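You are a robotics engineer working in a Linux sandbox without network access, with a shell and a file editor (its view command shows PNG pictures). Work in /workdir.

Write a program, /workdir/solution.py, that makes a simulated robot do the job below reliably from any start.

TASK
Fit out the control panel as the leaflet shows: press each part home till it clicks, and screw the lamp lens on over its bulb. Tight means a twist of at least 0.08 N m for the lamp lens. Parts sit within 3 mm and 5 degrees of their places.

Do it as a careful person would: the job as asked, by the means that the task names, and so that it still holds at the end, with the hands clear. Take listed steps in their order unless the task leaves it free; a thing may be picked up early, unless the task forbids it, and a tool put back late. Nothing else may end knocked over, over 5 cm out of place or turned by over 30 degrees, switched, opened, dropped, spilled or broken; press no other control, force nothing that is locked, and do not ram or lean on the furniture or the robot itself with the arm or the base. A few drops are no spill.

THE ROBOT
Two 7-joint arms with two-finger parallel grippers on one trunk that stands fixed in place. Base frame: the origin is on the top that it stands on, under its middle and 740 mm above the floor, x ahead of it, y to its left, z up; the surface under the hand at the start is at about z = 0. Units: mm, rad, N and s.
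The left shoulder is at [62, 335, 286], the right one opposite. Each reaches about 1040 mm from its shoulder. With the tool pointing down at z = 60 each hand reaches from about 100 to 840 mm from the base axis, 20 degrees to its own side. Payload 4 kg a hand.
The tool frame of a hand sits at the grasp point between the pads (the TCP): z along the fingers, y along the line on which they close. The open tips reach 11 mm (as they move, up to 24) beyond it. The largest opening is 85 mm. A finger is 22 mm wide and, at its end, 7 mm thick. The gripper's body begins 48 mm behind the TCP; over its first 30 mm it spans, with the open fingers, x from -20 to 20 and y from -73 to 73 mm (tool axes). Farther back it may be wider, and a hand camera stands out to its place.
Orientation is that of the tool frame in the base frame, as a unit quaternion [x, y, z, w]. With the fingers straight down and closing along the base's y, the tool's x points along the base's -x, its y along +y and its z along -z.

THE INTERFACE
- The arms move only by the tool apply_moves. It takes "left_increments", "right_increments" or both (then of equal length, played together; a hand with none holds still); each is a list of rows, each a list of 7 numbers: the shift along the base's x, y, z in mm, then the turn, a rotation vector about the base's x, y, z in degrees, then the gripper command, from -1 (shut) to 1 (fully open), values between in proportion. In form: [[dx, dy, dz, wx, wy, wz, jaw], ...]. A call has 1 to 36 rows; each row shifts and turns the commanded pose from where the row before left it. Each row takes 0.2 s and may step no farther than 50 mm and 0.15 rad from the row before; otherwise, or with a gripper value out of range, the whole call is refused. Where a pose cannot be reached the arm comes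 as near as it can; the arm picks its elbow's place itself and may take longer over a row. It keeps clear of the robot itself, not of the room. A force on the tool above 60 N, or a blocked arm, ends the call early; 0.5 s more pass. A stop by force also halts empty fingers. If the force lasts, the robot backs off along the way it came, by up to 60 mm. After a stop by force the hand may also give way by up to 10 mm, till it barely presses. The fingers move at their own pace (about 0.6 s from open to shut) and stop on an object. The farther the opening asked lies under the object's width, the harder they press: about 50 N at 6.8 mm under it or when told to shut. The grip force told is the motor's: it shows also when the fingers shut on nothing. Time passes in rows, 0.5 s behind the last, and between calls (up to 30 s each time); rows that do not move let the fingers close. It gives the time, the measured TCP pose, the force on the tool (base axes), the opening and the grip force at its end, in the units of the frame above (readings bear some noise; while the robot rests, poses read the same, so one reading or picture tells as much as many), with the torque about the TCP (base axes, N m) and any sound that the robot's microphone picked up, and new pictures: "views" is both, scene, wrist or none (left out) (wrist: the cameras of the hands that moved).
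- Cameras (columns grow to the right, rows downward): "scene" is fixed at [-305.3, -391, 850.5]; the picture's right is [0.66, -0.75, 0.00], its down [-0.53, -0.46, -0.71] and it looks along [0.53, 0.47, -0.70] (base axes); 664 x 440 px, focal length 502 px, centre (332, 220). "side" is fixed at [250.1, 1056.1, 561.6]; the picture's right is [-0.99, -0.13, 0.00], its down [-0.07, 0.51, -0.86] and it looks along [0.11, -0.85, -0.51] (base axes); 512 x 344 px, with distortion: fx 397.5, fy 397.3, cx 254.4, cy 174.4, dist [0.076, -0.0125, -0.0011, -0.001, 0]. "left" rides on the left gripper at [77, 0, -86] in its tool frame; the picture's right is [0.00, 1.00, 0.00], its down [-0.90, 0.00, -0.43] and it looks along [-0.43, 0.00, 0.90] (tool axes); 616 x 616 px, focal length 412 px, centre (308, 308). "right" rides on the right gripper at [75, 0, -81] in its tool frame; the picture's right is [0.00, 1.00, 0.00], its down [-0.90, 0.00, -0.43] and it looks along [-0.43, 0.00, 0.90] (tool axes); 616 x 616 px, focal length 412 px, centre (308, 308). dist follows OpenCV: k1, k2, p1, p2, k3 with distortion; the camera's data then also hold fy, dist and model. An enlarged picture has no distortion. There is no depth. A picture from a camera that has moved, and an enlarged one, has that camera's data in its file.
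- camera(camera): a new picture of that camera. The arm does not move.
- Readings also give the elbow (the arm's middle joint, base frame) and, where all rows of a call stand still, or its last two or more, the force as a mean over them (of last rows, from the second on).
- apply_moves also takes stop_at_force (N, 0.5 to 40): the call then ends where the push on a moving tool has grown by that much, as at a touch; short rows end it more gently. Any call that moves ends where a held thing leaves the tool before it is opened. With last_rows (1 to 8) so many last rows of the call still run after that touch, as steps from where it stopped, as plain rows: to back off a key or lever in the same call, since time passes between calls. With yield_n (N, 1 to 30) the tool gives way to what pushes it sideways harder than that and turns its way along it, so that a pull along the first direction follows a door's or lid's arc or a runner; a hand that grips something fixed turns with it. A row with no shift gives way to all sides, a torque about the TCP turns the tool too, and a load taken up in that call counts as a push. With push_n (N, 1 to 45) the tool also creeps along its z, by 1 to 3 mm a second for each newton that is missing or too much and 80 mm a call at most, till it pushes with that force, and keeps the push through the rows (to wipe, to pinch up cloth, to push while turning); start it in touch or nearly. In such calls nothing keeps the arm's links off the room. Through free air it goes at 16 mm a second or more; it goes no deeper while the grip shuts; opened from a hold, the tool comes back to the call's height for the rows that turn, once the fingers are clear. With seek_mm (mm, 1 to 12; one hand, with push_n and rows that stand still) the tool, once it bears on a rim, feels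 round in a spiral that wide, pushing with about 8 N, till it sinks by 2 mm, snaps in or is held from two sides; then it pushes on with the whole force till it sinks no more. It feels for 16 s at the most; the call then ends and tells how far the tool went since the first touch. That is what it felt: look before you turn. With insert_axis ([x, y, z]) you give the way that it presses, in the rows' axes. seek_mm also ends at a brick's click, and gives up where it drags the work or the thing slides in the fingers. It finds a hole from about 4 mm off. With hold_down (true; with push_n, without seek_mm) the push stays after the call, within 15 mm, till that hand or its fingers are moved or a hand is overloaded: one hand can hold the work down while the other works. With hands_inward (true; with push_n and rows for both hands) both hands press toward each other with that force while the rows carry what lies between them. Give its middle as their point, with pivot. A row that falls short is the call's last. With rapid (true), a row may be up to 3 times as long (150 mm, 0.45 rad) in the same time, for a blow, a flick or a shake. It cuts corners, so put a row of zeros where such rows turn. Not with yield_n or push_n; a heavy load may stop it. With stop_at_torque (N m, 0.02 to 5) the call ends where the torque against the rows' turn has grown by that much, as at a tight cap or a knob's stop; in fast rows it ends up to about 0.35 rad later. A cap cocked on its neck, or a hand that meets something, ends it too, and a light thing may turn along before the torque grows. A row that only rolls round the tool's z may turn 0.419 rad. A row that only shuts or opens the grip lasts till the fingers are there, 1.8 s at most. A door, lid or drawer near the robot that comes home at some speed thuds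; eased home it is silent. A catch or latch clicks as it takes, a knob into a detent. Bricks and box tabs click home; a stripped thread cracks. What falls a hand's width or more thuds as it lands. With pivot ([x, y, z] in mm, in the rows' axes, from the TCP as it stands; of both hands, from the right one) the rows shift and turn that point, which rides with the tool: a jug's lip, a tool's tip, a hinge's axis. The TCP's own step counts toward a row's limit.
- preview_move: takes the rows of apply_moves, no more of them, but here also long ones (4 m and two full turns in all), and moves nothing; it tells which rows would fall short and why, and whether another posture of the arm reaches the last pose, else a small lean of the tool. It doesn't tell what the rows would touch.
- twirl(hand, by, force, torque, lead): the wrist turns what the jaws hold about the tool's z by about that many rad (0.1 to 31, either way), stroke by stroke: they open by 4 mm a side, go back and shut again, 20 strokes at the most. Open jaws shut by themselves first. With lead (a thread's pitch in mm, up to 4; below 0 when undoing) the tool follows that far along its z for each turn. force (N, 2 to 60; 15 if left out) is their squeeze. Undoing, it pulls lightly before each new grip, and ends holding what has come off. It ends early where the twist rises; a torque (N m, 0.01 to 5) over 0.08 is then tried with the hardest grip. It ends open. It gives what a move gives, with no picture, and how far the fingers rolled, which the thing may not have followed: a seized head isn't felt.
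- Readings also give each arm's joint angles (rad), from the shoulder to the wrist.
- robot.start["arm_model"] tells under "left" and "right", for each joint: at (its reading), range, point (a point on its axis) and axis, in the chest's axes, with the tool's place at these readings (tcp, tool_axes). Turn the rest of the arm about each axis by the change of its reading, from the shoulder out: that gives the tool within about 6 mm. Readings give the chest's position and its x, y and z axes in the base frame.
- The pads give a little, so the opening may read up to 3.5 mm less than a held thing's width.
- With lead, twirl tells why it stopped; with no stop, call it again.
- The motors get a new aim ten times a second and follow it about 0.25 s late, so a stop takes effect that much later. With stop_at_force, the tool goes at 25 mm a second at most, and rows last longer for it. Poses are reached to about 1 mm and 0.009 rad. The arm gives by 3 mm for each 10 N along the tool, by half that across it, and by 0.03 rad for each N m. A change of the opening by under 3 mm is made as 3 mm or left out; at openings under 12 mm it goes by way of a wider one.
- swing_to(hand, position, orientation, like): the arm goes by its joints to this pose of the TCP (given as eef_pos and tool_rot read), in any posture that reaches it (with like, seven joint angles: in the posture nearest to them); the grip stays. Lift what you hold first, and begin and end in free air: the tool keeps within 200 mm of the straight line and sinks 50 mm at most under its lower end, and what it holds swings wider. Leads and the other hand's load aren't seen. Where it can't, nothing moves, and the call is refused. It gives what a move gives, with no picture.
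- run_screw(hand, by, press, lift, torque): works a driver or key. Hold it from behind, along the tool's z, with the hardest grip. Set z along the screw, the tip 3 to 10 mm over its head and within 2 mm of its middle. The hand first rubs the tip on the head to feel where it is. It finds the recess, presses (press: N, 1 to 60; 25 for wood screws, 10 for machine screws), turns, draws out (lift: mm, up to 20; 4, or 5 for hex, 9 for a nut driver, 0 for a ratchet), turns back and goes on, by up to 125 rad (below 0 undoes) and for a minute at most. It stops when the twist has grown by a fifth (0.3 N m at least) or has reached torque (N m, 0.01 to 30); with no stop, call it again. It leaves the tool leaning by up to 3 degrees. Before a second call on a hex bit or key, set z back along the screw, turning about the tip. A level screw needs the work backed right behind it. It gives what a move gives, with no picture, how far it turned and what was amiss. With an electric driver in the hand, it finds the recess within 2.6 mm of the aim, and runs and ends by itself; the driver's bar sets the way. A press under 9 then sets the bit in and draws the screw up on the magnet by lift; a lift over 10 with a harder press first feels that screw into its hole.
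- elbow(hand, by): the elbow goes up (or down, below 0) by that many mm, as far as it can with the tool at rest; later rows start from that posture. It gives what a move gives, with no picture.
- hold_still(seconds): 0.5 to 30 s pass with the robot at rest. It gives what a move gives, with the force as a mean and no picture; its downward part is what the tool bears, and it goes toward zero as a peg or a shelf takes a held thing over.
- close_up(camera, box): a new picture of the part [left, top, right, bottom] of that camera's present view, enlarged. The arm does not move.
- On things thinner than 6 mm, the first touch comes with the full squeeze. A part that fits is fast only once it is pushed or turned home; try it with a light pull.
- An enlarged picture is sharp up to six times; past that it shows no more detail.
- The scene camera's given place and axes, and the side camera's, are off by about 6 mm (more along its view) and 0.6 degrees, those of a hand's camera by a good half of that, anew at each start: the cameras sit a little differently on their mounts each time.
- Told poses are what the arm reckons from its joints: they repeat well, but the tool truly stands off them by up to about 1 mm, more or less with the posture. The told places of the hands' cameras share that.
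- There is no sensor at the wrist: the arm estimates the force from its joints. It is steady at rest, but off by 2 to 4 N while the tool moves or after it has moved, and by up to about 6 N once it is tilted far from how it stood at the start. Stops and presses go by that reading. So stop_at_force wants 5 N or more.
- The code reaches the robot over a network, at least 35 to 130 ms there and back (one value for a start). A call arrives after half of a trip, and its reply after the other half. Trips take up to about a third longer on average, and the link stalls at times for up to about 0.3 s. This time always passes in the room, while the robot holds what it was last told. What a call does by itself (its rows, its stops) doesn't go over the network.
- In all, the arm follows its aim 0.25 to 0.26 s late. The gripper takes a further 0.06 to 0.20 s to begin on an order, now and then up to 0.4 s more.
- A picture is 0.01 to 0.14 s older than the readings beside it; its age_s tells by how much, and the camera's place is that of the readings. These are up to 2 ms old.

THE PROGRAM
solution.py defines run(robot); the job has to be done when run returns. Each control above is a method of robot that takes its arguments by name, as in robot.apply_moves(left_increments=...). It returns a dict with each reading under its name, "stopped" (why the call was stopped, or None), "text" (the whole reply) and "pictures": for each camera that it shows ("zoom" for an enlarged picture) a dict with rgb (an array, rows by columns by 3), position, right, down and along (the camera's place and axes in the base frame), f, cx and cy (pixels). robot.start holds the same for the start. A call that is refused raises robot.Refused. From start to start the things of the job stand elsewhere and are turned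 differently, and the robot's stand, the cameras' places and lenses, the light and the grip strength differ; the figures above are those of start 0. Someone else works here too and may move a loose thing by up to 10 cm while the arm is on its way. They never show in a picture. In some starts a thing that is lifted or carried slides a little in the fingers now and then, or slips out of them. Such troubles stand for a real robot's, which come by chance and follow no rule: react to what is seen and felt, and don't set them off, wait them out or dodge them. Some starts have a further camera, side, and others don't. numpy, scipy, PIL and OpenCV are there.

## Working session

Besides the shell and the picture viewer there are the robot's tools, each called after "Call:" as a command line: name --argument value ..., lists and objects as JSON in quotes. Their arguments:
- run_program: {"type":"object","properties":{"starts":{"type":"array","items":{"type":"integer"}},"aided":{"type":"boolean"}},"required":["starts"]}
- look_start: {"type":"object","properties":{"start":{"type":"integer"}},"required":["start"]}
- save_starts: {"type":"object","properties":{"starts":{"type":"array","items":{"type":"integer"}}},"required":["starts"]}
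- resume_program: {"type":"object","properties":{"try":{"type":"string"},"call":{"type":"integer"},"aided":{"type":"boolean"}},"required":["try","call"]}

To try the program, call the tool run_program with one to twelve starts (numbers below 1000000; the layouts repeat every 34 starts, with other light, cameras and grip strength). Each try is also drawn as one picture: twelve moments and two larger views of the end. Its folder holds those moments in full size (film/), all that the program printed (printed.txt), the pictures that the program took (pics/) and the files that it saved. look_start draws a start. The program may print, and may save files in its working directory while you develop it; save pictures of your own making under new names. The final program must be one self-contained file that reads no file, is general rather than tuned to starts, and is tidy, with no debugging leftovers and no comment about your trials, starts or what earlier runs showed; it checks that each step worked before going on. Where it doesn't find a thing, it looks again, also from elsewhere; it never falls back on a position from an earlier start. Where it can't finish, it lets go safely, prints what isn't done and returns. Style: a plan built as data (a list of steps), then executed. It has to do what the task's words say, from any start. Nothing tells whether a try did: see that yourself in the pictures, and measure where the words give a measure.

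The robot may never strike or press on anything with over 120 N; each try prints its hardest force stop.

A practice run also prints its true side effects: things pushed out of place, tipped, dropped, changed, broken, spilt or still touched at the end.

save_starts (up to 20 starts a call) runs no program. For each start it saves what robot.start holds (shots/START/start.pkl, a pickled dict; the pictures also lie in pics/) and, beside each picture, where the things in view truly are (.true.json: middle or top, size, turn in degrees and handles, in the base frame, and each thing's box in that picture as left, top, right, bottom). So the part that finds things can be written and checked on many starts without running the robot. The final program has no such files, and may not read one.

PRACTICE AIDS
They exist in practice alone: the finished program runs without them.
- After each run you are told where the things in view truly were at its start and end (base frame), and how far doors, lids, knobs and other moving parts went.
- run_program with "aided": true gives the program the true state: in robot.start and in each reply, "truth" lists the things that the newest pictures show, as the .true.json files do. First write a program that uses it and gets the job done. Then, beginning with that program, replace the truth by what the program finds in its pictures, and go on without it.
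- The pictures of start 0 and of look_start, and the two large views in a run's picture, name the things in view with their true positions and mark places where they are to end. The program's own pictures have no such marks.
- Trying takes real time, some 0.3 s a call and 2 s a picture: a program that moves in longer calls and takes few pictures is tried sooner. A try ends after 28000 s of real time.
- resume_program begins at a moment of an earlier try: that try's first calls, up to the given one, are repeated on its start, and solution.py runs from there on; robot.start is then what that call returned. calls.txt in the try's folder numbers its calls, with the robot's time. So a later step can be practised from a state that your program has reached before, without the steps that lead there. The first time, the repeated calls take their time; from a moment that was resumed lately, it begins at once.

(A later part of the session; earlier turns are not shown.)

```bash
cd /workdir && cat src/65_choices.py src/45_grips.py
```

```text
# How far above its seat a part is when it first can touch the panel's fittings.
LEAD_IN = {"link plug": 8.8, "fuse": 10.5, "timer": 10.0, "relay": 8.2, "bulb": 9.0, "lens": 27.0,
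           "green button": 8.3, "black button": 8.3, "red button": 8.3}
STAND_OFF = 45.0
PEEP = 58.0
STEEPEST = 62.0
STANDS_UPRIGHT = ("relay", "timer", "lens", "green button", "black button", "red button")
STANDS_ON_TOP = ("link plug", "fuse", "relay", "timer", "green button", "black button")


def pick_chain(tool):
    """The straight way in to a grip, from where the hand looks at the part."""
    return [backed(tool, max(70, (92 - tool[2, 3]) / -tool[2, 2])), tool]


def seat_chain(kind, tool):
    return [raised(tool, LEAD_IN[kind] + 60), tool]


def fingertips(point, slant, yaw=0):
    """The tool's pose at which the lowest edge of its shut fingers lies at a point."""
    R = turn(Z, yaw) @ turn(Y, slant) @ DOWN
    return pose(R, point - R @ [-10 * np.sign(R[2, 0].round(3)), 0, tip_reach(0)])


def over_bench(grips, T):
    """Which grips on a part at the pose T keep the gripper off the bench's top."""
    good, up = np.zeros(len(grips), bool), (T @ grips["pose"])[:, 2]
    for width in np.unique(grips["width"]):
        own, blocks = grips["width"] == width, closing_blocks(width, 5)
        low = up[own, 3:] + up[own, :3] @ blocks[:, :3].T - blocks[:, 15]
        for k in range(3):
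            low -= np.abs(up[own, :3] @ blocks[:, 3 * k + 3:3 * k + 6].T) * blocks[:, 12 + k]
        good[own] = (low[:, :2].min(1) > 1.5) & (low[:, 2:].min(1) > 6)
    return good


def layings(part, grip, steady=True):
    """The poses, at the origin, in which a part can be laid down from a grip; the best first. Unless they
    have to be steady, the last are those from which it will topple."""
    closing, back, options = grip["pose"][:3, 1], -grip["pose"][:3, 2], []
    rolls = part.kind not in SYMMETRY
    sides = [back * [1, 1, 0] + 0.01 * np.cross(Z, closing) + 1e-4 * X] if rolls else [X, Y]
    ups = [(Z, part.kind in STANDS_UPRIGHT, 1.5), (-Z, part.kind in STANDS_ON_TOP, -1.5), (back, grip["rough"], -3)]
    for up, stands, merit in ups + [(s * side, True, -rolls) for side in sides for s in (1, -1)]:
        R = frame(up, closing + 1e-3 * SKEW).T
        T = pose(R, Z * -(part.model.corners @ R[2]).min())
        if (stands or not steady) and slant_of(T @ grip["pose"]) < STEEPEST and over_bench(grip[None], raised(T, 3))[0]:
            options.append((merit + 9 * stands - slant_of(T @ grip["pose"]) / 45, T))
    return [T for _, T in sorted(options, key=lambda option: -option[0])]


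def best_of_each(grips, scores):
    """The best grip of each attitude and width with its score, the best first."""
    order = np.argsort(-scores)[:np.isfinite(scores).sum()]
    keys = np.column_stack([grips["pose"][order, :3, 1:3].reshape(-1, 6).round(2) + 0.0, grips["width"][order]])
    return [(scores[k], grips[k]) for k in order[np.sort(np.unique(keys, axis=0, return_index=True)[1])]]


class Choices:
    """Chooses grips, hands and places for bringing one part to one seat, or just out of the way."""

    def __init__(self, rig, bench, part, seat=None, without=()):
        self.rig, self.bench, self.part, self.seat = rig, bench, part, seat
        self.grips = np.concatenate([grips_of(part.kind, part.model), grabs_of(part.model, part.pose)])
        if part.kind in SYMMETRY:
            self.grips = np.concatenate([self.grips, pinches_of(part.model)])
        self.obstacles = np.vstack([bench.obstacles([part, *without]), TRUNK, rig.columns])
        self.fixed, self.costs = rig.fixed(), {}

    def cost(self, hand, chain):
        """The effort of going to a chain of straight moves; infinite where the arm can't follow it."""
        key = hand, *(chain[-1][:3] * [10, 10, 10, 0.05]).round().ravel()
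        if key not in self.costs:
            self.costs[key] = (self.rig.posture_for(hand, chain, self.fixed) or [np.inf])[0]
        return self.costs[key]

    def seating(self, hand, grip):
        """The best pose of the part in its seat for this hand and grip, or None."""
        options = []
        for T in self.seat @ np.array(spins(self.part.kind)):
            cost = self.cost(hand, seat_chain(self.part.kind, T @ grip["pose"]))
            if np.isfinite(cost) and (room := grip_room(grip[None], T, self.obstacles, 4.5, 10)[0]) > 0.5:
                options.append((cost - room / 3, T))
        return min(options, key=lambda option: option[0])[1] if options else None

    def takeover(self, taker, held, like=None):
        """The score and the grip by which a hand best takes the part from the other, to fit it; or None."""
        grips = self.grips[self.grips["fits"]]
        leaving = placed(np.array([backed(held["pose"], d) for d in (0, 15, 40)]), closing_blocks(held["width"], 4.5))
        giver, bulk = np.vstack(leaving), np.vstack(leaving[:, -BULKY:])
        room = grip_room(grips, HERE, giver, 4.5)
        scores = (grips["merit"] + np.minimum(room, 4.5) / 10 - slant_of(grips["pose"]) / 50
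                  - 3 * np.maximum(-0.5 - grips["pose"][:, :3, 2] @ held["pose"][:3, 2], 0))
        if like is not None:
            scores += 0.5 * (turn_between(grips["pose"], like) < 22)
        for score, grip in best_of_each(grips, np.where(room > 1.5, scores, -np.inf))[:14]:
            way = placed(np.array([backed(grip["pose"], d) for d in (12, 28, STAND_OFF)]), closing_blocks(grip["width"], 4.5))
            apart = clearance(way[:, -BULKY:], bulk, 15).min() > 14 and clearance(way, giver, 3).min() > 1.5
            if apart and self.seating(taker, grip) is not None:
                return score, grip
        return None

    def candidates(self, usable, bonus, looking):
        """Grips by which the part can be taken where it lies, with their scores."""
        tools = self.part.pose @ self.grips["pose"]
        scores = self.grips["merit"] + bonus - 0.4 * (slant_of(tools) / 45) ** 2
        if looking:
            scores += 0.15 * (turn_between(tools, self.rig.tool(looking)) < 22)
        usable = np.flatnonzero(usable & (slant_of(tools) < STEEPEST))
        usable = usable[over_bench(self.grips[usable], self.part.pose)]
        room = grip_room(self.grips[usable], self.part.pose, self.obstacles)
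        least = np.where(self.grips["rough"][usable], self.part.margin, max(self.part.margin, MARGIN))
        scores = np.where(room > least, scores[usable] + 0.25 * np.sqrt(np.clip(room, 0, 4)), -np.inf)
        return best_of_each(self.grips[usable], scores)

    def pick(self, looking=None, onward=False):
        """The best hand and grip for picking the part up, and what follows: fit, pass or, unless the grip has to
        lead onward, a mere shift to another place."""
        bare, wide, rough, options = self.grips["bare"], self.grips["width"] > 26, self.grips["rough"], []
        ways = [] if onward else [("shift", ~rough, -0.6 - self.part.shifts), ("shift", rough, -1.0 - self.part.shifts)]
        if self.seat is not None:
            camera_in_way = self.grips["pose"][:, 2, 0] > 0.3
            spared = np.where(wide, 0.7 + np.clip(bare, -5, 20) / 70, np.minimum(bare, 20) / 20) - 0.3 * camera_in_way
            ways = [("fit", self.grips["fits"], 1.0), ("pass", ((bare > 9) | wide) & ~rough, spared - 0.6)] + ways
        for way, usable, bonus in ways:
            for score, grip in self.candidates(usable, bonus, looking)[:100]:
                if score < max([option[0] for option in options], default=-np.inf):
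                    break
                chain = pick_chain(self.part.pose @ grip["pose"])
                path = placed(np.array(between(*chain, 15.0)[:-1]), closing_blocks(grip["width"], LEAST_SPARE))
                peep = placed(chain[0], gripper_blocks(min(max(PEEP, grip["width"] + 16), OPEN)))
                if (clearance(path, self.obstacles, 2).min() < min(self.part.margin, MARGIN)
                        or clearance(peep, np.vstack([self.fixed, LOW_AIR]), 4)[0] < 3
                        or way == "shift" and not layings(self.part, grip)):
                    continue
                for hand in HANDS:
                    cost = self.cost(hand, chain)
                    cost += max(np.linalg.norm(self.part.middle - self.rig.arms[hand].shoulder) - 550, 0) / 50
                    if not np.isfinite(cost) or way == "fit" and self.seating(hand, grip) is None:
                        continue
                    if taking := (self.takeover(OTHER[hand], grip) if way == "pass" else [1.3]):
                        loss = 0.02 * cost + 0.05 * (hand != looking) + 0.6 * max(1.3 - taking[0], 0)
                        options.append((score - loss, hand, grip, way))
        return max(options, key=lambda option: option[0])[1:] if options else None

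    def meeting(self, giver, taking):
        """The pose of the giving hand at which the other one can come in to its grip, or None."""
        taker, relative = OTHER[giver], inverse(self.part.grip["pose"]) @ taking["pose"]
        vee = frame(-Z - relative[:3, 2] - 0.01 * X, Z - relative[:3, 2])
        facing = frame(Z, -SIDE[giver] * Y)
        angles = grid_of(range(-60, 61, 20), (-30, -15, 0, 15, 30), (-60, -30, 0, 30, 60)).reshape(-1, 3)
        turns = Rotation.from_euler("ZXY", angles, degrees=True).as_matrix() @ facing @ vee.T
        places = grid_of((260, 330, 400), range(-300, 301, 75), (115, 150, 200, 260)).reshape(-1, 3)
        beside = np.abs(apply(inverse(self.bench.panel.pose), places)[:, 1]) > 200
        merit = (-places[:, 2] / 50 + beside - np.linalg.norm(places - self.rig.tool(giver)[:3, 3], axis=1) / 400)[:, None]
        merit = (merit - np.abs(angles) @ [0.01, 0.02, 0.02]).ravel()
        tools = poses_of(np.tile(turns, (len(places), 1, 1)), places.repeat(len(turns), 0))
        for hand, own in ((giver, tools), (taker, tools @ backed(relative, STAND_OFF / 2))):
            span = np.linalg.norm(own[:, :3, 3] - 290 * own[:, :3, 2] - self.rig.arms[hand].shoulder, axis=1)
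            merit -= np.maximum(np.abs(span - 480) - 170, 0) / 15
        pair = np.vstack([self.rig.hand_blocks(giver), placed(relative, gripper_blocks(OPEN))])
        order = np.argsort(-merit)[:600]
        order, options = order[clearance(placed(tools[order], pair), np.vstack([self.fixed, LOW_AIR]), 30) > 25], []
        for k in order[:150]:
            chains = {giver: [tools[k], backed(tools[k], 70)], taker: [backed(tools[k] @ relative, STAND_OFF + 15), tools[k] @ relative]}
            postures = {hand: self.rig.posture_for(hand, chains[hand], self.fixed) for hand in HANDS}
            if all(postures.values()):
                left, right = (self.rig.links(hand, postures[hand][1])[0] for hand in HANDS)
                if clearance(left, right[0], 40)[0] > 35:
                    options.append((merit[k] - 0.3 * sum(cost for cost, _ in postures.values()), tools[k]))
            if len(options) == 12:
                break
        return max(options, key=lambda option: option[0])[1] if options else None

    def supposing(self, T):
        """The choices that there would be with the part at another pose."""
        return Choices(self.rig, self.bench, Thing(self.part.kind, self.part.model, T), self.seat, [self.part])

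    def resting(self):
        """The tool's pose for laying the held part on a free place, best one from which it can go to its seat; or None."""
        part, grip, found = self.part, self.part.grip, []
        spots = apply(self.bench.panel.pose, grid_of(range(-220, 240, 20), range(-500, 501, 20), [0]).reshape(-1, 3))
        free = clearance(rod(spots, spots + 80 * Z, 1)[:, None], self.obstacles, 110)
        merit = np.sqrt(np.maximum(free, 0)) / 2 - np.linalg.norm(spots - part.middle, axis=1) / 400
        for arm in self.rig.arms.values():
            merit += 1.5 * (np.abs(np.linalg.norm((spots - arm.shoulder)[:, :2], axis=1) - 480) < 185)
        merit[free < part.model.radius + 8] = -np.inf
        for _ in range(16):
            if not np.isfinite(merit.max()):
                break
            spot, options = spots[merit.argmax()], []
            merit -= 3 * np.maximum(1 - np.linalg.norm(spots - spot, axis=1) / 150, 0)
            for (rank, T), yaw in itertools.product(enumerate(layings(part, grip) or layings(part, grip, False)), range(0, 360, 45)):
                laid = pose(turn(Z, yaw), spot) @ shift(*-apply(T, part.model.middle)[:2]) @ T
                if grip_room(grip[None], laid, self.obstacles, 8, 12)[0] > 10:
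                    options.append((self.cost(part.hand, pick_chain(laid @ grip["pose"])) + 20 * rank + RANDOM.uniform(0, 1), laid))
            for cost, laid in sorted(options, key=lambda option: option[0])[:2]:
                if np.isfinite(cost):
                    onward = self.supposing(laid).pick(onward=True)
                    found.append((slant_of(laid @ onward[1]["pose"]) if onward else 90, laid @ grip["pose"]))
                    if found[-1][0] < 20:
                        return found[-1][1]
        return min(found, key=lambda option: option[0])[1] if found else None

    def touching(self, point, way):
        """The hand and the tool's pose for pressing on a point with shut fingers and moving along a way; or None."""
        for slant in (0, 20, 40):
            options = []
            for hand, yaw in itertools.product(HANDS, range(0, 360, 30)):
                tool = fingertips(point, slant, yaw)
                chain = [raised(tool, 70), tool, shift(*way) @ tool]
                path = np.array(between(*chain[:2], 10.0) + between(*chain[1:], 10.0))
                if (room := clearance(placed(path, gripper_blocks(0)), self.obstacles, 8).min()) > 1.5:
                    options.append((self.cost(hand, chain) - room / 3, hand, tool))
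            if options and np.isfinite(min(option[0] for option in options)):
                return min(options, key=lambda option: option[0])[1:]
        return None

    def dragging(self):
        """The hand, the tool's pose and the way for dragging the part by its top to where it can be taken; or None."""
        part, ways = self.part, []
        eye, down = apply(inverse(part.pose), part.middle + 100 * Z), -part.pose[2:3, :3]
        top = part.middle + Z * (100 - min(solid.entry(eye, down)[0] for solid in part.model.solids))
        for length, angle in itertools.product((12, 24, 45, 70), range(0, 360, 30)):
            way = length * turn(Z, angle) @ X
            path = np.array([shift(*way * share) @ raised(part.pose, 2) for share in np.linspace(0, 1, 9)])
            room = clearance(placed(path, part.model.blocks), self.obstacles, 40)
            end = apply(inverse(self.bench.panel.pose), part.middle + way)[:2]
            if room.min() > min(room[0], 0) - 1 and (end > BENCH_LOW + 50).all() and (end < BENCH_HIGH - 50).all():
                choices = self.supposing(shift(*way) @ part.pose)
                grips = choices.candidates(True, 0, None)
                rolling = (part.kind not in SYMMETRY) * abs(way @ np.cross(Z, part.pose[:3, 2]))
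                ways.append((len(grips) ** 0.5 + room[-1] / 10 - length / 25 - rolling / 5 + RANDOM.normal(0, 0.3), way, choices))
        for _, way, choices in sorted(ways, key=lambda option: -option[0])[:12]:
            if (touch := self.touching(top, way)) and choices.pick():
                return *touch, way
        return None
# Where pads may bear on a part: the closing axis, the width, half the face's breadth, the face's span along
# the part's axis, and the span that the pads must keep to.
ANYWHERE = (-99, 99)
FACES = {
    "link plug": [(X, 14, 18, (1, 18), ANYWHERE), (Y, 38, 6, (1, 18), ANYWHERE)],
    "fuse": [(Y, 18, 19, (12, 26), (13, 99)), (X, 44, 6, (12, 26), (13, 99)),
             (X, 54, 10, (1, 10), ANYWHERE), (Y, 24, 25, (1, 10), ANYWHERE)],
    "timer": [(X, 44, 20, (1, 44), ANYWHERE), (Y, 44, 20, (1, 44), ANYWHERE)],
    "relay": [(X, 28, 10, (0, 35), ANYWHERE), (Y, 22, 13, (0, 35), ANYWHERE)],
    "bulb": [(Y, 14, 4, (0, 11), ANYWHERE), (Y, 9, 3.5, (-7.5, -1), (-99, -0.7))],
    "lens": [(Y, 29, 5, (0, 28), ANYWHERE)],
    "green button": [(Y, 27, 5, (0, 15), ANYWHERE)],
    "black button": [(Y, 27, 5, (0, 15), ANYWHERE)],
    "red button": [(Y, 40, 5, (9, 17.5), ANYWHERE)],
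}
# By how many degrees a part may be turned about its axis and still be the same.
SYMMETRY = {"link plug": 180, "fuse": 180, "timer": 360, "relay": 180}
ROUND = 30
LEAST_SPARE = 3.0
GRIP = [("pose", float, (4, 4)), ("width", float), ("merit", float), ("bare", float), ("fits", bool), ("rough", bool)]


def spins(kind):
    return [pose(turn(Z, angle)) for angle in range(0, 360, SYMMETRY.get(kind, ROUND))]


def tidied(kind, T, like=None):
    """The pose that looks the same as T and lies nearest to another; round parts else get a level y axis."""
    if kind not in SYMMETRY:
        level = np.cross(Z, T[:3, 2]) + 1e-3 * Y if like is None else like[:3, 1]
        return pose(frame(T[:3, 2], level), T[:3, 3])
    return T if like is None else max((T @ spin for spin in spins(kind)), key=lambda S: S[:3, 0] @ like[:3, 0])


@functools.cache
def grips_of(kind, model):
    """All ways to hold a part: the tool's pose in the part's frame, the width, how well the pads bear,
    how much of the part's top stays bare, and whether the grip serves for fitting the part."""
    batches, top = [], model.middle[2] + model.size[2] / 2
    for (closing, width, half, span, bounds), angle, side in itertools.product(FACES[kind], range(-165, 181, 15), (1, -1)):
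        R = frame(turn(closing, angle) @ -Z, side * closing)
        patch = grid_of(np.linspace(-half, half, 9), np.linspace(*span, 16))
        patch = (patch[..., :1] * np.cross(closing, Z) + patch[..., 1:] * Z) @ R
        middle, nearest = patch.mean((0, 1)), patch[..., 2].min()
        tips = grid_of(middle[0] + np.arange(-18, 19, 2), [0], nearest + np.arange(4.5, 34, 1.5)).reshape(-1, 3)
        under = patch - tips[:, None, None]
        under = (np.abs(under[..., 0]) < 11) & (under[..., 2] < -0.5)
        even = (under & under[:, ::-1]).mean((1, 2))
        area = 2 * half * np.ptp(span) * ((even + under.mean((1, 2))) / 2 if kind in SYMMETRY else even)
        heights = (tips[:, None] + [[-11, 0, 0], [11, 0, 0], [-11, 0, -37], [11, 0, -37]]) @ R[2]
        good = ((area > min(35, half * np.ptp(span))) & (heights.min(1) > bounds[0]) & (heights.max(1) < bounds[1])
                & (tips[:, 2] - (model.corners @ R[:, 2]).min() < 42))
        aside = np.abs(tips[:, 0] - middle[0])
        batch = np.zeros(good.sum(), GRIP)
        batch["pose"] = poses_of(np.tile(R, (len(tips), 1, 1)), (tips - Z * tip_reach(width)) @ R.T)[good]
        batch["width"] = width
        batch["merit"] = (np.sqrt(np.minimum(area / 320, 1)) - aside / 200)[good]
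        batch["bare"] = top - heights.max(1)[good]
        batch["fits"] = (abs(angle) <= (0 if kind == "lens" else 30)) & (aside < 1)[good] & (heights.min(1) > 1.5)[good]
        batches.append(batch)
    grips = np.concatenate(batches)
    if kind in SYMMETRY:
        return grips
    turns = np.array(spins(kind)[:180 // ROUND]).repeat(len(grips), 0)
    grips = np.tile(grips, 180 // ROUND)
    grips["pose"] = turns @ grips["pose"]
    return grips


def grabs_of(model, T):
    """Rough grips with level pads, across whatever the part presents; they only serve to shift it."""
    corners, middle, batches = apply(T, model.corners), apply(T, model.middle), []
    offsets = grid_of((-8, -4, 0, 4, 8), [0], (2.5, 4, 6, 9)).reshape(-1, 3)
    for yaw, lean in itertools.product(range(0, 360, 15), (0, 20, -20, 35, -35)):
        R = turn(Z, yaw) @ turn(Y, lean) @ DOWN
        across = (corners - middle) @ R[:, 1]
        if (width := 2 * math.ceil(np.ptp(across) / 2)) < OPEN - 12:
            places = middle + (offsets + [0, (across.max() + across.min()) / 2, -tip_reach(width)]) @ R.T
            batch = np.zeros(len(offsets), GRIP)
            batch["pose"], batch["width"], batch["rough"] = inverse(T) @ poses_of([R] * len(offsets), places), width, True
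            batch["merit"] = offsets[:, 2] / 30 - np.abs(offsets[:, 0]) / 40 - width / 100 - abs(lean) / 200
            batches.append(batch)
    return np.concatenate(batches)


@functools.cache
def pinches_of(model):
    """Rough grips on the edges of a flat-sided part, clear of its pins."""
    blocks, pinches, across, rises = model.blocks, [], np.arange(-13, 14), np.geomspace(0.01, 20, 24)
    pad, patches = grid_of(across, [0], -rises).reshape(-1, 3), np.outer(np.abs(across) < 11, np.gradient(rises)).ravel()
    for k, side, angle in itertools.product(range(3), (1, -1), range(0, 360, 15)):
        closing = side * np.eye(3)[k]
        R = frame(turn(closing, angle) @ np.roll(closing, 1), closing)
        lows, highs = (blocks[:, k] * side + s * extent(blocks)[:, k] for s in (-1, 1))
        for aside, depth in itertools.product((-6, 0, 6), (3.2, 3.8, 5, 6.5, 8, 10, 11.5, 13, 15)):
            tip = np.array([model.middle @ R[:, 0] + aside, 0, (model.corners @ R[:, 2]).min() + depth])
            beyond = np.delete(np.abs((tip + pad)[:, None] @ R.T - blocks[:, :3]) - blocks[:, 12:15], k, 2).max(2)
            if len(met := np.flatnonzero((beyond < blocks[:, 15]).any(0))):
                ends = near, far = met[lows[met].argmin()], met[highs[met].argmax()]
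                if (area := (patches @ (beyond[:, ends] < 0.3 * blocks[ends, 15])).min()) > 30:
                    width = round(highs[far] - lows[near])
                    place = R @ (tip + [0, lows[near] + width / 2, -tip_reach(width)])
                    pinches.append((pose(R, place), width, min(area / 500, 0.3) - abs(aside) / 60 - width / 100, 0, False, True))
    return np.array(pinches, GRIP)


def closing_blocks(width, spare):
    """The room that the gripper takes while it closes on a part from this much to spare on either side."""
    opening = min(width + 2 * spare, OPEN)
    blocks = gripper_blocks(opening)
    blocks[:, 2] += tip_reach(width) - tip_reach(opening)
    blocks[:2, 1] -= np.sign(blocks[:2, 1]) * (opening - width) / 4
    blocks[:2, 13] += (opening - width) / 4
    return blocks


def grip_room(grips, T, obstacles, spare=LEAST_SPARE, most=6.0):
    """For each grip on a part at the pose T, how far the gripper stays from the obstacles."""
    room = np.zeros(len(grips))
    for width in np.unique(grips["width"]):
        own, blocks = np.flatnonzero(grips["width"] == width), closing_blocks(width, spare)
        room[own] = clearance(placed(T @ grips["pose"][own], blocks[:2]), obstacles, most)
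        own = own[room[own] > -1]
        if len(own):
            room[own] = np.minimum(room[own], clearance(placed(T @ grips["pose"][own], blocks[2:]), obstacles, most + 1) - 1)
    return room


def widest_spare(grip, T, obstacles):
    """How far the fingers can open beyond a grip without coming nearer to anything."""
    need = min(grip_room(grip[None], T, obstacles)[0] - 0.1, 2.5)
    return next((spare for spare in (8.0, 6.0, 4.5) if grip_room(grip[None], T, obstacles, spare)[0] > need), LEAST_SPARE)
```

```bash
cd /workdir && sed -n 305,365p src/80_work.py; sed -n 1,40p src/55_bench.py
```

```text
        return min(bench.loose(kind), key=lambda part: (not part.hand, part.tries, not bench.in_panel(part)))

    def fit_part(self, kind, number, fasten):
        """Bring a part of this kind to one of its seats and fasten it there."""
        bench = self.bench
        if any((part.kind, part.seat) == (kind, number) for part in bench.parts):
            return None
        for part in list(self.rig.loads.values()):
            if part.kind != kind:
                self.put_down(part)
        part, seat = self.next_part(kind), bench.seat(kind, number)
        for other in bench.loose():
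            if other is not part and not part.hand and bench.in_panel(other) and other.tries < 3:
                other.tries += 1
                self.free(other)
                self.put_down(other)
                other.tries = 0
        part.tries += 1
        for _ in range(6):
            if not part.hand:
                self.free(part, seat)
            if part.grip["fits"] and (home := self.choices(part, seat).seating(part.hand, part.grip)) is not None:
                return fasten(self, part, home, number)
            if part.grip["rough"] or not self.pass_over(part, seat):
                self.put_down(part)
        raise Trouble(f"no grip brings the {kind} to its seat")

    def recover(self):
        """After a mishap: let things come to rest, see what the hands still hold, and get them into free air."""
        rig = self.rig
        rig.call("hold_still", seconds=2)
        for hand in HANDS:
            if hand in rig.loads and not rig.holds(hand):
                self.bench.lose(rig.loads.pop(hand))
            if hand not in rig.loads and 3 < rig.width(hand) > rig.jaw[hand] + 2:
                rig.set_jaw(hand, rig.width(hand) + 8)
        for hand in HANDS:
            try:
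                rig.withdraw(hand)
            except Trouble:
                if hand in rig.loads:
                    self.release(rig.loads[hand])
                rig.withdraw(hand)

    def retire(self):
        """Lay down whatever is still held, if need be right where it is, and take both hands away."""
        rig = self.rig
        for hand, part in list(rig.loads.items()):
            try:
                self.put_down(part)
            except Trouble:
                if not rig.holds(hand):
                    raise
                tool = rig.tool(hand)
                rig.mind_exit(hand, tool, raised(tool, -1))
                rig.feel(hand, raised(tool, -tool[2, 3]), 8, 2 + tool[2, 3] / 36)
                rig.withdraw(self.release(part))
        for hand in HANDS:
            rig.park(hand)
BENCH_LOW, BENCH_HIGH = np.array([-395.0, -648.0]), np.array([410.0, 648.0])
HERE = np.eye(4)
MARGIN = 0.8
TOP = block((350, 0, -100), (1600, 2800, 200))
# Beside the panel's origin: the wall, and what may stand on the neighbours' benches.
SURROUNDINGS = np.array([block((620, 0, 500), (400, 2800, 1000))]
                        + [block((100, s * 1000, 65), (1200, 680, 130)) for s in (-1, 1)]
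                        + [block((350, s * 1000, 140), (500, 680, 280)) for s in (-1, 1)])
UNSEEN = np.array([block((350, 0, 30), (1000, 2400, 60)), block((700, 0, 140), (520, 1300, 290)),
                   block((900, 0, 500), (360, 2400, 1000))])


class Thing:
    """Something on the bench. A part also has a record: how often it was tried and shifted, and the margin that
    the fingers keep from its surroundings."""

    def __init__(self, kind, model, T):
        self.kind, self.model, self.pose = kind, model, T
        self.seat = self.hand = self.grip = None
        self.tries, self.shifts, self.margin, self.certain = 0, 0, MARGIN, False

    @property
    def middle(self):
        return apply(self.pose, self.model.middle)

    @property
    def blocks(self):
        return placed(self.pose, self.model.blocks)


def flat_poses(xs, ys, yaws):
    grid = grid_of(xs, ys, np.radians(yaws)).reshape(-1, 3)
    return poses_of(Rotation.from_rotvec(grid * Z).as_matrix(), grid * [1, 1, 0])


class Bench:
    """What is known of the bench: the panel, the furniture around it and the parts."""

    def __init__(self):
        self.models = {kind: Model(solids, 120 if kind == "bulb" else 240, "button" in kind)
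```

```bash
cd /workdir && cat src/50_vision.py src/35_colours.py
```

```text
ALBEDO = {"wood": 0.0, "grey": 0.48, "white": 0.75, "pine": 0.4}
BEARINGS = 8
EDGE_WORTH = 5.0
WOBBLE = np.array([0.3, 0.3, 0.3, 0.0006, 0.0006, 0.0006])
MOUNT_SPREAD = np.array([5, 5, 10, 0.01, 0.01, 0.01])


def spread_of(mm, degrees):
    return np.r_[np.broadcast_to(mm, 3), np.radians(np.broadcast_to(degrees, 3))]


def screens(blocks):
    """Blocks as (solids, pose) pairs, for what only hides things."""
    return [([Solid((CORNERS[:, None] * b[12:15] + b[15] * FACINGS).reshape(-1, 3), None)],
             pose(b[3:12].reshape(3, 3).T, b[:3])) for b in blocks]


class Camera:
    """A pinhole camera and a picture of it."""

    def __init__(self, T, f, centre, rgb):
        self.pose, self.f, self.centre, self.rgb = T, f, centre, rgb
        self.size = np.array(rgb.shape[1::-1])

    @property
    def eye(self):
        return self.pose[:3, 3]

    def project(self, points):
        local = (points - self.eye) @ self.pose[:3, :3]
        return local[..., :2] / np.maximum(local[..., 2:], 1) * self.f + self.centre, local[..., 2]

    def rays(self, pixels):
        return np.concatenate([(pixels - self.centre) / self.f, np.ones((*pixels.shape[:-1], 1))], -1) @ self.pose[:3, :3].T


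class View(Camera):
    """A picture at the resolution for searching, and what the known things lead one to expect in its pixels."""

    def __init__(self, picture, hand, distance):
        axes = np.column_stack([picture[name] for name in ("right", "down", "along")])
        self.told = pose(Rotation.from_matrix(axes).as_matrix(), picture["position"])
        rgb, centre = np.ascontiguousarray(picture["rgb"][..., :3]), np.array([picture["cx"], picture["cy"]])
        self.sharp = Camera(self.told, picture["f"], centre - 0.5, rgb)
        shrink = max(1, round(0.5 * picture["f"] / distance))
        rgb = cv2.resize(rgb, None, fx=1 / shrink, fy=1 / shrink, interpolation=cv2.INTER_AREA)
        super().__init__(self.told, picture["f"] / shrink, centre / shrink - 0.5, rgb)
        self.hand, self.scale, self.cast, self.robot, self.open_light = hand, self.f / distance, np.zeros(2), [], True
        self.edges = self.edge_maps()

    def mounted(self, mount):
        self.pose = self.sharp.pose = self.told @ mount
        return self

    def lookup(self, points):
        """The pixel of each point, and whether the point shows there."""
        pixels, depth = self.project(points)
        u, v = np.moveaxis(np.clip(pixels + 0.5, 0, self.size - 1).astype(int), -1, 0)
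        inside = ((pixels >= 0) & (pixels <= self.size - 1)).all(-1) & (depth > 20)
        return (v, u), inside & (depth < self.depth[v, u] + 2.5)

    def edge_maps(self):
        """Per bearing of an edge's normal, how near each pixel lies to such an edge, less what is usual around it."""
        image = cv2.GaussianBlur(cv2.log(self.rgb.astype(np.float32) + 30), (0, 0), 0.8)
        dx, dy = (cv2.Sobel(image, -1, *order, scale=1 / 8) for order in ((1, 0), (0, 1)))
        xx, yy, xy = (dx * dx).mean(2), (dy * dy).mean(2), (dx * dy).mean(2)
        angle, slope = 0.5 * np.arctan2(2 * xy, xx - yy), 1000 * np.sqrt(xx + yy)
        found = cv2.Canny(*((slope * wave(angle)).astype(np.int16) for wave in (np.cos, np.sin)), 22, 45, L2gradient=True)
        maps, window = [], 2 * int(12 * self.scale) + 1
        for k in range(BEARINGS):
            apart = (found == 0) | (np.cos(2 * angle - 2 * math.pi * k / BEARINGS) < 0.75)
            distance = cv2.distanceTransform(apart.astype(np.uint8), cv2.DIST_L2, 3)
            distance = np.minimum(distance / max(1.2, 0.9 * self.scale), 50)
            near = 0.7 / (1 + distance ** 2) + 0.45 / (1 + (distance / 3) ** 2)
            maps.append((100 * (near - cv2.blur(near, (window, window)) - 0.15)).astype(np.int8))
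        return np.array(maps)

    def expect(self, things):
        """Work out depth and material in each pixel from (solids, pose) pairs."""
        self.depth = np.full(self.size[::-1], 3000, np.float32)
        self.label = np.full(self.size[::-1], UNKNOWN, np.uint8)
        for solids, T in things + self.robot:
            self.draw(solids, T)
        a, b, light = self.tones()
        light = light - self.lighting(a, b, light)
        blown = np.clip((self.rgb.min(2) - np.float32(238)) / 14, 0, 1)
        self.tone = tone_index(a * (1 - blown), b * (1 - blown), light + blown * np.maximum(0.95 - light, 0))
        return self.explain()

    def draw(self, solids, T):
        eye = apply(inverse(T), self.eye)
        for solid in solids:
            pixels, depth = self.project(apply(T, solid.corners))
            left, top = np.clip(pixels.min(0), 0, self.size).astype(int)
            right, bottom = np.clip(pixels.max(0) + 2, 0, self.size).astype(int)
            if depth.max() < 20 or right - left < 2 or bottom - top < 2:
                continue
            columns, rows = (right - left + 1) // 2, (bottom - top + 1) // 2
            grid = np.stack(np.meshgrid(left - 0.5 + (np.arange(columns) + 0.5) * (right - left) / columns,
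                                        top - 0.5 + (np.arange(rows) + 0.5) * (bottom - top) / rows), -1)
            depth = solid.entry(eye, self.rays(grid).reshape(-1, 3) @ T[:3, :3]).reshape(rows, columns)
            depth = cv2.resize(depth.astype(np.float32), (right - left, bottom - top), interpolation=cv2.INTER_NEAREST_EXACT)
            nearer = depth < self.depth[top:bottom, left:right] + 0.3
            self.depth[top:bottom, left:right][nearer] = depth[nearer]
            self.label[top:bottom, left:right][nearer] = MATERIALS.index(solid.material) if solid.material else UNKNOWN

    def tones(self):
        """Two ratios between the colours, and the brightness, all as logarithms."""
        red, green, blue = cv2.split(cv2.log(cv2.GaussianBlur(self.rgb.astype(np.float32), (0, 0), 0.6) + 12))
        return red - green - np.float32(self.cast[0]), green - blue - np.float32(self.cast[1]), (red + green + blue) / 3

    def lighting(self, a, b, light):
        """How bright the bench's wood would be around each pixel."""
        usual = np.array([(*COLOURS[name][:2], ALBEDO.get(name, np.nan)) for name in MATERIALS] + [(0, 0, np.nan)], np.float32)
        miss = np.dstack([a, b, light])[::6, ::6] - usual[self.label[::6, ::6]]
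        level = miss[..., 2]
        known = np.isfinite(level) & (np.hypot(miss[..., 0], miss[..., 1]) < 0.15)
        if known.mean() < 0.08:
            return np.float32(np.median(light) - 0.2)
        field = np.full_like(level, np.median(level[known]))
        level = np.where(known, level, field)
        for tolerance, blur in ((0.3, 22 * self.scale), (0.15, 14 * self.scale), (0.1, 8 * self.scale)):
            weight = known / (1 + ((level - field) / tolerance) ** 2) ** 2 + np.float32(1e-3)
            field = cv2.GaussianBlur(weight * level, (0, 0), blur) / cv2.GaussianBlur(weight, (0, 0), blur)
        return cv2.resize(field, tuple(map(int, self.size)))

    def explain(self):
        """How well each pixel suits what is expected there or just beside it, as a logarithm."""
        usual = np.zeros(self.label.shape, np.float32)
        for k in np.flatnonzero(np.bincount(self.label.ravel())):
            near = cv2.dilate((self.label == k).astype(np.uint8), np.ones((5, 5), np.uint8)) > 0
            suits = SUITS[k, UP if MATERIALS[k] in ("wood", "paper") else ANY_SLOPE].take(self.tone[near]) if k < UNKNOWN else 0.8
            usual[near] = np.maximum(usual[near], suits)
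        self.usual = np.log((usual if self.open_light else 0 * usual + 0.15) + np.float32(0.2))
        return self

    def reach(self, x, y, z):
        """For points in the camera's axes: their pixels' flat indices, and whether they show."""
        scale = np.float32(self.f) / np.maximum(z, 20)
        u, v = x * scale + np.float32(self.centre[0] + 0.5), y * scale + np.float32(self.centre[1] + 0.5)
        inside = (u >= 0) & (u < self.size[0]) & (v >= 0) & (v < self.size[1]) & (z > 20)
        index = (v.astype(np.int32) * int(self.size[0]) + u.astype(np.int32)) * inside
        return index, inside & (z < self.depth.take(index) + 2.5)


def evidence(model, poses, view):
    """For each pose: the evidence of colours, that of edges, and the area of the model that shows."""
    results = []
    for batch in np.array_split(poses.astype(np.float32), 1 + len(poses) // 300):
        local = inverse(view.pose).astype(np.float32) @ batch
        R, t = local[:, :3, :3], local[:, :3, 3]
        toward = unit(-np.einsum("nji,nj->ni", R, t) - model.middle).astype(np.float32)
        side = (toward @ model.DIRECTIONS.T).argmax(1)
        index, shown = view.reach(*(R[:, i] @ model.points.T + t[:, i, None] for i in range(3)))
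        weight = np.maximum(toward @ model.normals.T, 0) * model.shown[side] * shown
        rise = batch[:, 2, :3] @ model.normals.T
        shade = sum((rise > slope).astype(np.int32) for slope in SLOPES) if view.open_light else IN_HAND
        gain = FAVOUR.take((model.materials * len(SHADES) + shade) * FAVOUR.shape[2] + view.tone.take(index))
        colours = (weight * (gain - view.usual.take(index))).sum(1)
        x, y, z = (R @ model.edges[side].swapaxes(1, 2) + t[..., None]).swapaxes(0, 1)
        dx, dy, dz = (R @ model.tangents[side].swapaxes(1, 2)).swapaxes(0, 1)
        index, shown = view.reach(x, y, z)
        bearing = (np.arctan2(x * dz - dx * z, dy * z - y * dz) * (BEARINGS / math.pi) + BEARINGS + 0.5).astype(np.int32)
        edges = (view.edges.take(bearing % BEARINGS * view.depth.size + index) * model.lengths[side] * shown).sum(1)
        results.append([colours, edges * EDGE_WORTH / 100, weight.sum(1)])
    return np.hstack(results)


def judge(model, poses, views):
    """The evidence for each pose, less charges for sinking into the bench and for an unlikely attitude."""
    sunk = np.maximum(-1.5 - (poses[:, 2, :3] @ model.points.T).min(1) - poses[:, 2, 3], 0) * (model.radius < 60)
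    colours, edges, area = sum(evidence(model, poses, view) for view in views)
    return colours + edges - area * (0.1 * sunk + 0.15 * model.upright * np.minimum(4 * (1 - poses[:, 2, 2]), 1))


def climb(model, poses, views, spread, rounds=8, tries=24, axes=None, keep=1.0):
    """Improve each pose by ever smaller random steps; gives the poses, best first, and their scores."""
    poses, axes = np.array(poses).reshape(-1, 4, 4), np.eye(3) if axes is None else axes
    for k in range(rounds):
        steps = RANDOM.normal(0, 1, (len(poses), tries, 6)) * spread * 0.75 ** k * RANDOM.uniform(0.2, 1, (len(poses), tries, 1))
        steps[:, 0] = 0
        turns = Rotation.from_rotvec(steps[..., 3:].reshape(-1, 3) @ axes.T).as_matrix()
        trial = poses.repeat(tries, 0)
        middles = trial[:, :3, :3] @ model.middle + trial[:, :3, 3] + steps[..., :3].reshape(-1, 3) @ axes.T
        turns = turns @ trial[:, :3, :3]
        trial = poses_of(turns, middles - turns @ model.middle)
        scores = judge(model, trial, views).reshape(-1, tries)
        order = np.argsort(-scores.max(1))[:math.ceil(keep * len(poses))]
        poses, scores = trial.reshape(-1, tries, 4, 4)[order, scores.argmax(1)[order]], scores.max(1)[order]
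    return poses, scores


def outline(model, T, view):
    """Points on the model's visible edges, and the edges' normals in the sharp picture."""
    camera, solids = view.sharp, []
    for solid in model.solids:
        pixels, depth = camera.project(apply(T, solid.corners))
        if depth.min() > 20 and (pixels.max(0) > 0).all() and (pixels.min(0) < camera.size).all():
            solids.append(solid)
    if not solids:
        return np.empty((0, 3)), np.empty((0, 2))
    local = inverse(T) @ view.pose
    points, tangents, lengths = contour(solids, local[:3, 3], local[:3, 2], spacing=0.8 if model.radius < 60 else 3.0)
    pixels, depth = camera.project(apply(T, points))
    normals = unit(camera.project(apply(T, points + 0.1 * tangents))[0] - pixels)[:, ::-1] * [1, -1]
    keep = (lengths > 0) & ((pixels > 5) & (pixels < camera.size - 6)).all(1)
    for side in (-2, 2):
        u, v = np.clip((pixels + 0.5) * view.f / camera.f + side * normals, 0, view.size - 1).astype(int).T
        keep &= depth < view.depth[v, u] + 5
    return points[keep], normals[keep]


def find_edges(model, T, view, reach):
    """Edge points of the model, the planes through the camera in which the picture has them, and their contrast."""
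    points, normals = outline(model, T, view)
    if not len(points):
        return points, points, np.empty(0)
    camera = view.sharp
    pixels, depth = camera.project(apply(T, points))
    reach = float(np.clip(reach * camera.f / np.median(depth), 1.5, 40))
    offsets = np.arange(-math.ceil(reach) - 2, math.ceil(reach) + 2.1, 0.5)
    image, profile = cv2.GaussianBlur(camera.rgb.astype(np.float32), (0, 0), 0.7), 0
    for along in (-1.5, 0, 1.5):
        line = ((pixels + along * normals[:, ::-1] * [1, -1])[:, None] + offsets[:, None] * normals[:, None]).astype(np.float32)
        profile = profile + cv2.remap(image, line[..., 0], line[..., 1], cv2.INTER_LINEAR, borderMode=cv2.BORDER_REPLICATE) / 3
    slope = np.linalg.norm(profile[:, 4:] - profile[:, :-4], axis=2)
    before, here, after, offsets = slope[:, :-2], slope[:, 1:-1], slope[:, 2:], offsets[3:-3]
    merit = ((here >= before) & (here > after)) * np.minimum(here, 40) * np.exp(-0.5 * (offsets / (0.6 * reach)) ** 2)
    best = np.arange(len(points)), merit.argmax(1)
    offset = offsets[best[1]] + 0.25 * (before - after)[best] / np.minimum((before - 2 * here + after)[best], -1e-6)
    planes = unit(np.column_stack([camera.f * normals, -(normals * (pixels - camera.centre)).sum(1) - offset]))
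    return points, planes, np.where(merit[best] > 0, here[best], 0)


def adjust(found, views, start, axes, spread, tolerances, state=None, mounts=False):
    """Least squares for a step of the thing about the axes, a wobble of each view and a step of each camera mount."""
    count = len(views)
    prior = np.r_[spread, np.tile(WOBBLE, count), np.tile(MOUNT_SPREAD * (1 if mounts else 1e-4), 2)] ** -2.0
    state = np.zeros(len(prior)) if state is None else state
    for tolerance in tolerances:
        centred = axes @ nudge(state)
        T = centred @ inverse(axes) @ start
        normal, pull = np.diag(prior), prior * state
        for k, (view, (points, planes, contrast)) in enumerate(zip(views, found)):
            own, mount = np.arange(6) + 6 * (k + 1), np.arange(6) + 6 * (count + 1 + (view.hand == "right"))
            camera = view.pose @ nudge(state[own] + state[mount])
            local = apply(inverse(camera) @ T, points)
            miss = (planes * local).sum(1)
            facing = planes @ camera[:3, :3].T @ axes[:3, :3]
            lever = (apply(T, points) - centred[:3, 3]) @ axes[:3, :3]
            by_camera = -np.hstack([planes, np.cross(local, planes)])
            J = np.hstack([facing, np.cross(lever, facing), by_camera, by_camera])
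            scale = np.maximum(tolerance, 0.45 * local[:, 2] / view.sharp.f)
            weight = 0.15 * np.clip(contrast / 12 - 0.3, 0, 1) / scale ** 2 / (1 + (miss / scale) ** 2) ** 2
            columns = np.r_[np.arange(6), own, mount]
            normal[np.ix_(columns, columns)] += J.T @ (J * weight[:, None])
            pull[columns] += J.T @ (weight * miss)
        state = state - np.linalg.solve(normal, pull)
    return axes @ nudge(state) @ inverse(axes) @ start, state


def fit(model, start, views, reaches, spread, axes=None, guess=None):
    """The pose near start at which the model's edges lie on the pictures' edges, and the share of them that does."""
    axes = pose(None, apply(start, model.middle)) if axes is None else axes
    T = start if guess is None else guess
    state = np.r_[step_of(inverse(axes) @ T @ inverse(start) @ axes), np.zeros(6 * len(views) + 12)]
    for reach in reaches:
        seen = [view.pose @ inverse(view.pose @ nudge(state[6 * k + 6:6 * k + 12])) @ T for k, view in enumerate(views)]
        found = [find_edges(model, S, view, reach) for S, view in zip(seen, views)]
        T, state = adjust(found, views, start, axes, spread, reach * np.array([0.8, 0.5, 0.3, 0.3]), state)
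    shares = []
    for k, (view, (points, planes, contrast)) in enumerate(zip(views, found)):
        local = apply(inverse(view.pose @ nudge(state[6 * k + 6:6 * k + 12])) @ T, points)
        close = np.abs((planes * local).sum(1)) < np.maximum(0.35, 0.8 * local[:, 2] / view.sharp.f)
        shares += list(close * np.clip(contrast / 10 - 0.3, 0, 1))
    return T, sum(shares) / (len(shares) + 5)


CUBE_TURNS = Rotation.create_group("O").as_matrix()
LYING_TURNS = np.array([turn(Z, yaw) @ R for yaw in range(0, 90, 10) for R in CUBE_TURNS])


def centred(model, turns, middles):
    return poses_of(turns, middles - turns @ model.middle)


def best_poses(model, poses, views, count):
    return poses[np.argsort(-judge(model, poses, views))[:count]]


def sharpen(model, poses, views, reaches=(2, 1.5, 1, 0.6)):
    """Fit the edges from several poses; gives the fit that explains most, and the share of its edges that show."""
    fits = [fit(model, T, views, reaches, spread_of(3, 8)) for T in poses]
    matched = [(share - 0.4) * sum(len(outline(model, T, view)[0]) for view in views) for T, share in fits]
    return fits[np.argmax(judge(model, np.array([T for T, _ in fits]), views) + 10 * np.array(matched))]


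def flipped(model, T, views):
    """The best fit among the turns of a part that leave the bulk of it where it is."""
    turns = [R for R in CUBE_TURNS if np.abs(np.abs(R) @ model.size - model.size).max() < 2.5]
    return sharpen(model, [T @ about(model.middle, R) for R in turns], views, (1.5, 1, 0.6))


def locate(model, middle, views, guesses=(), breadth=1):
    """The pose of a part that lies about at this place in any attitude, and the share of its edges that show."""
    lying = centred(model, LYING_TURNS, middle)
    lying[:, 2, 3] = -(LYING_TURNS[:, 2] @ model.corners.T).min(1)
    anyhow = centred(model, Rotation.from_quat(RANDOM.normal(size=(900, 4))).as_matrix(), middle)
    seeds = [best_poses(model, poses, views, 20) for poses in (anyhow, lying)]
    poses, _ = climb(model, np.vstack(seeds), views, spread_of(5, 12), 8, 16, keep=0.7 + 0.03 * breadth)
    first, _ = sharpen(model, [*poses[:breadth], *guesses], views, (4, 2.5, 1.5, 1))
    turned = centred(model, first[:3, :3] @ CUBE_TURNS, apply(first, model.middle))
    poses, _ = climb(model, np.vstack([turned, poses]), views, spread_of(2.5, 8), 7, 16, keep=0.75)
    return sharpen(model, [first, *poses[:2 + breadth // 2]], views)


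def pinpoint(model, T, views):
    """Like locate, but again and again till the edges fit well or nothing better turns up."""
    start, share, same = T, 0, 0
    for _ in range(6):
        middle = apply(start if share < 0.5 else T, model.middle) + RANDOM.normal(0, 2, 3)
        T, better = flipped(model, locate(model, middle, views, [T], 6)[0], views)
        same, share = same + 1 if better < share + 0.02 else 0, better
        if share > 0.84 - 0.12 * same:
            break
    return T, share


def track(model, T, views, axes, spread):
    """Follow a part that is expected at the pose T, give or take the spread; gives its pose and share of edges."""
    axes = pose(axes, apply(T, model.middle))
    poses, _ = climb(model, [T] * 6, views, 2 * spread, 8, 24, axes[:3, :3], 0.8)
    fits = [fit(model, T, views, (1.5, 1, 0.7, 0.6), spread, axes, guess) for guess in (T, poses[0])]
    return fits[int(fits[1][1] > fits[0][1] + 0.04)]
# Per material, lit from above: log(red / green), log(green / blue), the spread of both, how far gloss
# may scale them, and the range of log brightness beside the bench's wood.
COLOURS = {
    "wood": (0.21, 0.25, 0.05, (0.55, 1.3), (-1.2, 0.1)),
    "pine": (0.2, 0.26, 0.045, (0.7, 1.2), (0.2, 0.6)),
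    "grey": (0.0, 0.0, 0.04, (1, 1), (0.15, 0.65)),
    "white": (0.01, 0.0, 0.04, (1, 1), (0.6, 1.2)),
    "porcelain": (0.03, 0.04, 0.04, (0.0, 1.3), (0.55, 1.2)),
    "beige": (0.09, 0.17, 0.04, (0.65, 1.2), (0.45, 1.1)),
    "dial": (0.03, 0.07, 0.04, (0.0, 1.3), (0.4, 1.1)),
    "dark": (0.03, 0.01, 0.05, (0, 1.5), (-0.9, 0.05)),
    "metal": (0.01, -0.01, 0.05, (1, 1), (-0.1, 1.1)),
    "green": (-0.65, 0.5, 0.1, (0.4, 1.3), (-0.3, 0.4)),
    "blue": (-0.6, -0.44, 0.11, (0.35, 1.5), (-0.1, 0.5)),
    "red": (1.1, 0.1, 0.1, (0.4, 1.3), (-0.4, 0.4)),
    "maroon": (0.9, 0.1, 0.12, (0.35, 1.4), (-0.6, 0.3)),
    "orange": (0.46, 0.95, 0.11, (0.45, 1.5), (-0.1, 0.6)),
    "brass": (0.18, 0.6, 0.07, (0.65, 1.4), (-0.1, 1.0)),
    "paper": (0.02, 0.04, 0.045, (0.5, 1.5), (-0.1, 0.9)),
}
MATERIALS = list(COLOURS)
UNKNOWN = len(MATERIALS)
# Per slope of a face (down, sideways, slanted, up, any, any in a hand): how much darker it is, and how much
# the wood tints it.
SHADES = (((-1.2, -0.5), (0.3, 1.2)), ((-0.9, -0.25), (0.1, 0.9)), ((-0.5, 0.0), (0.0, 0.4)), ((0, 0), (0, 0)),
          ((-1.0, 0.0), (0.0, 0.9)), ((-2.0, 0.7), (0.0, 1.4)))
UP, ANY_SLOPE, IN_HAND = 3, 4, 5
SLOPES = (-0.3, 0.3, 0.75)
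GLARE = 0.85
TINT = np.array([0.09, 0.12])
HUES, LIGHTS = 0.25 * np.sinh((np.arange(44) - 20) / 8), np.arange(32) / 10 - 1.8


def tone_index(a, b, light):
    a, b = (np.clip(np.arcsinh(v * 4) * 8 + 20.5, 0, len(HUES) - 1).astype(np.int32) for v in (a, b))
    return (a * len(HUES) + b) * len(LIGHTS) + np.clip(light * 10 + 18.5, 0, len(LIGHTS) - 1).astype(np.int32)


def suitability():
    """How well each tone suits each material under each shade, from 0 to 1."""
    hues = np.stack(np.meshgrid(HUES, HUES, indexing="ij"), -1)[:, :, None]
    table = []
    for (a, b, spread, gloss, bright), (darker, tinted) in itertools.product(COLOURS.values(), SHADES):
        kinds = [s * np.array([a, b]) + t * TINT for s in np.linspace(*gloss, 14) for t in np.linspace(*tinted, 4)]
        miss = ((hues - kinds) ** 2).sum(-1).min(-1, keepdims=True)
        if bright[1] > 1:
            miss = np.minimum(miss, (hues ** 2).sum(-1) + (LIGHTS < GLARE))
        miss = miss / spread ** 2 + (LIGHTS - np.clip(LIGHTS, *np.add(bright, darker))) ** 2 / 0.12 ** 2
        table.append((1 + miss.ravel() / 6) ** -3)
    return np.array(table, np.float32).reshape(UNKNOWN, len(SHADES), -1)


SUITS = suitability()
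FAVOUR = np.log(SUITS + 0.06)
```

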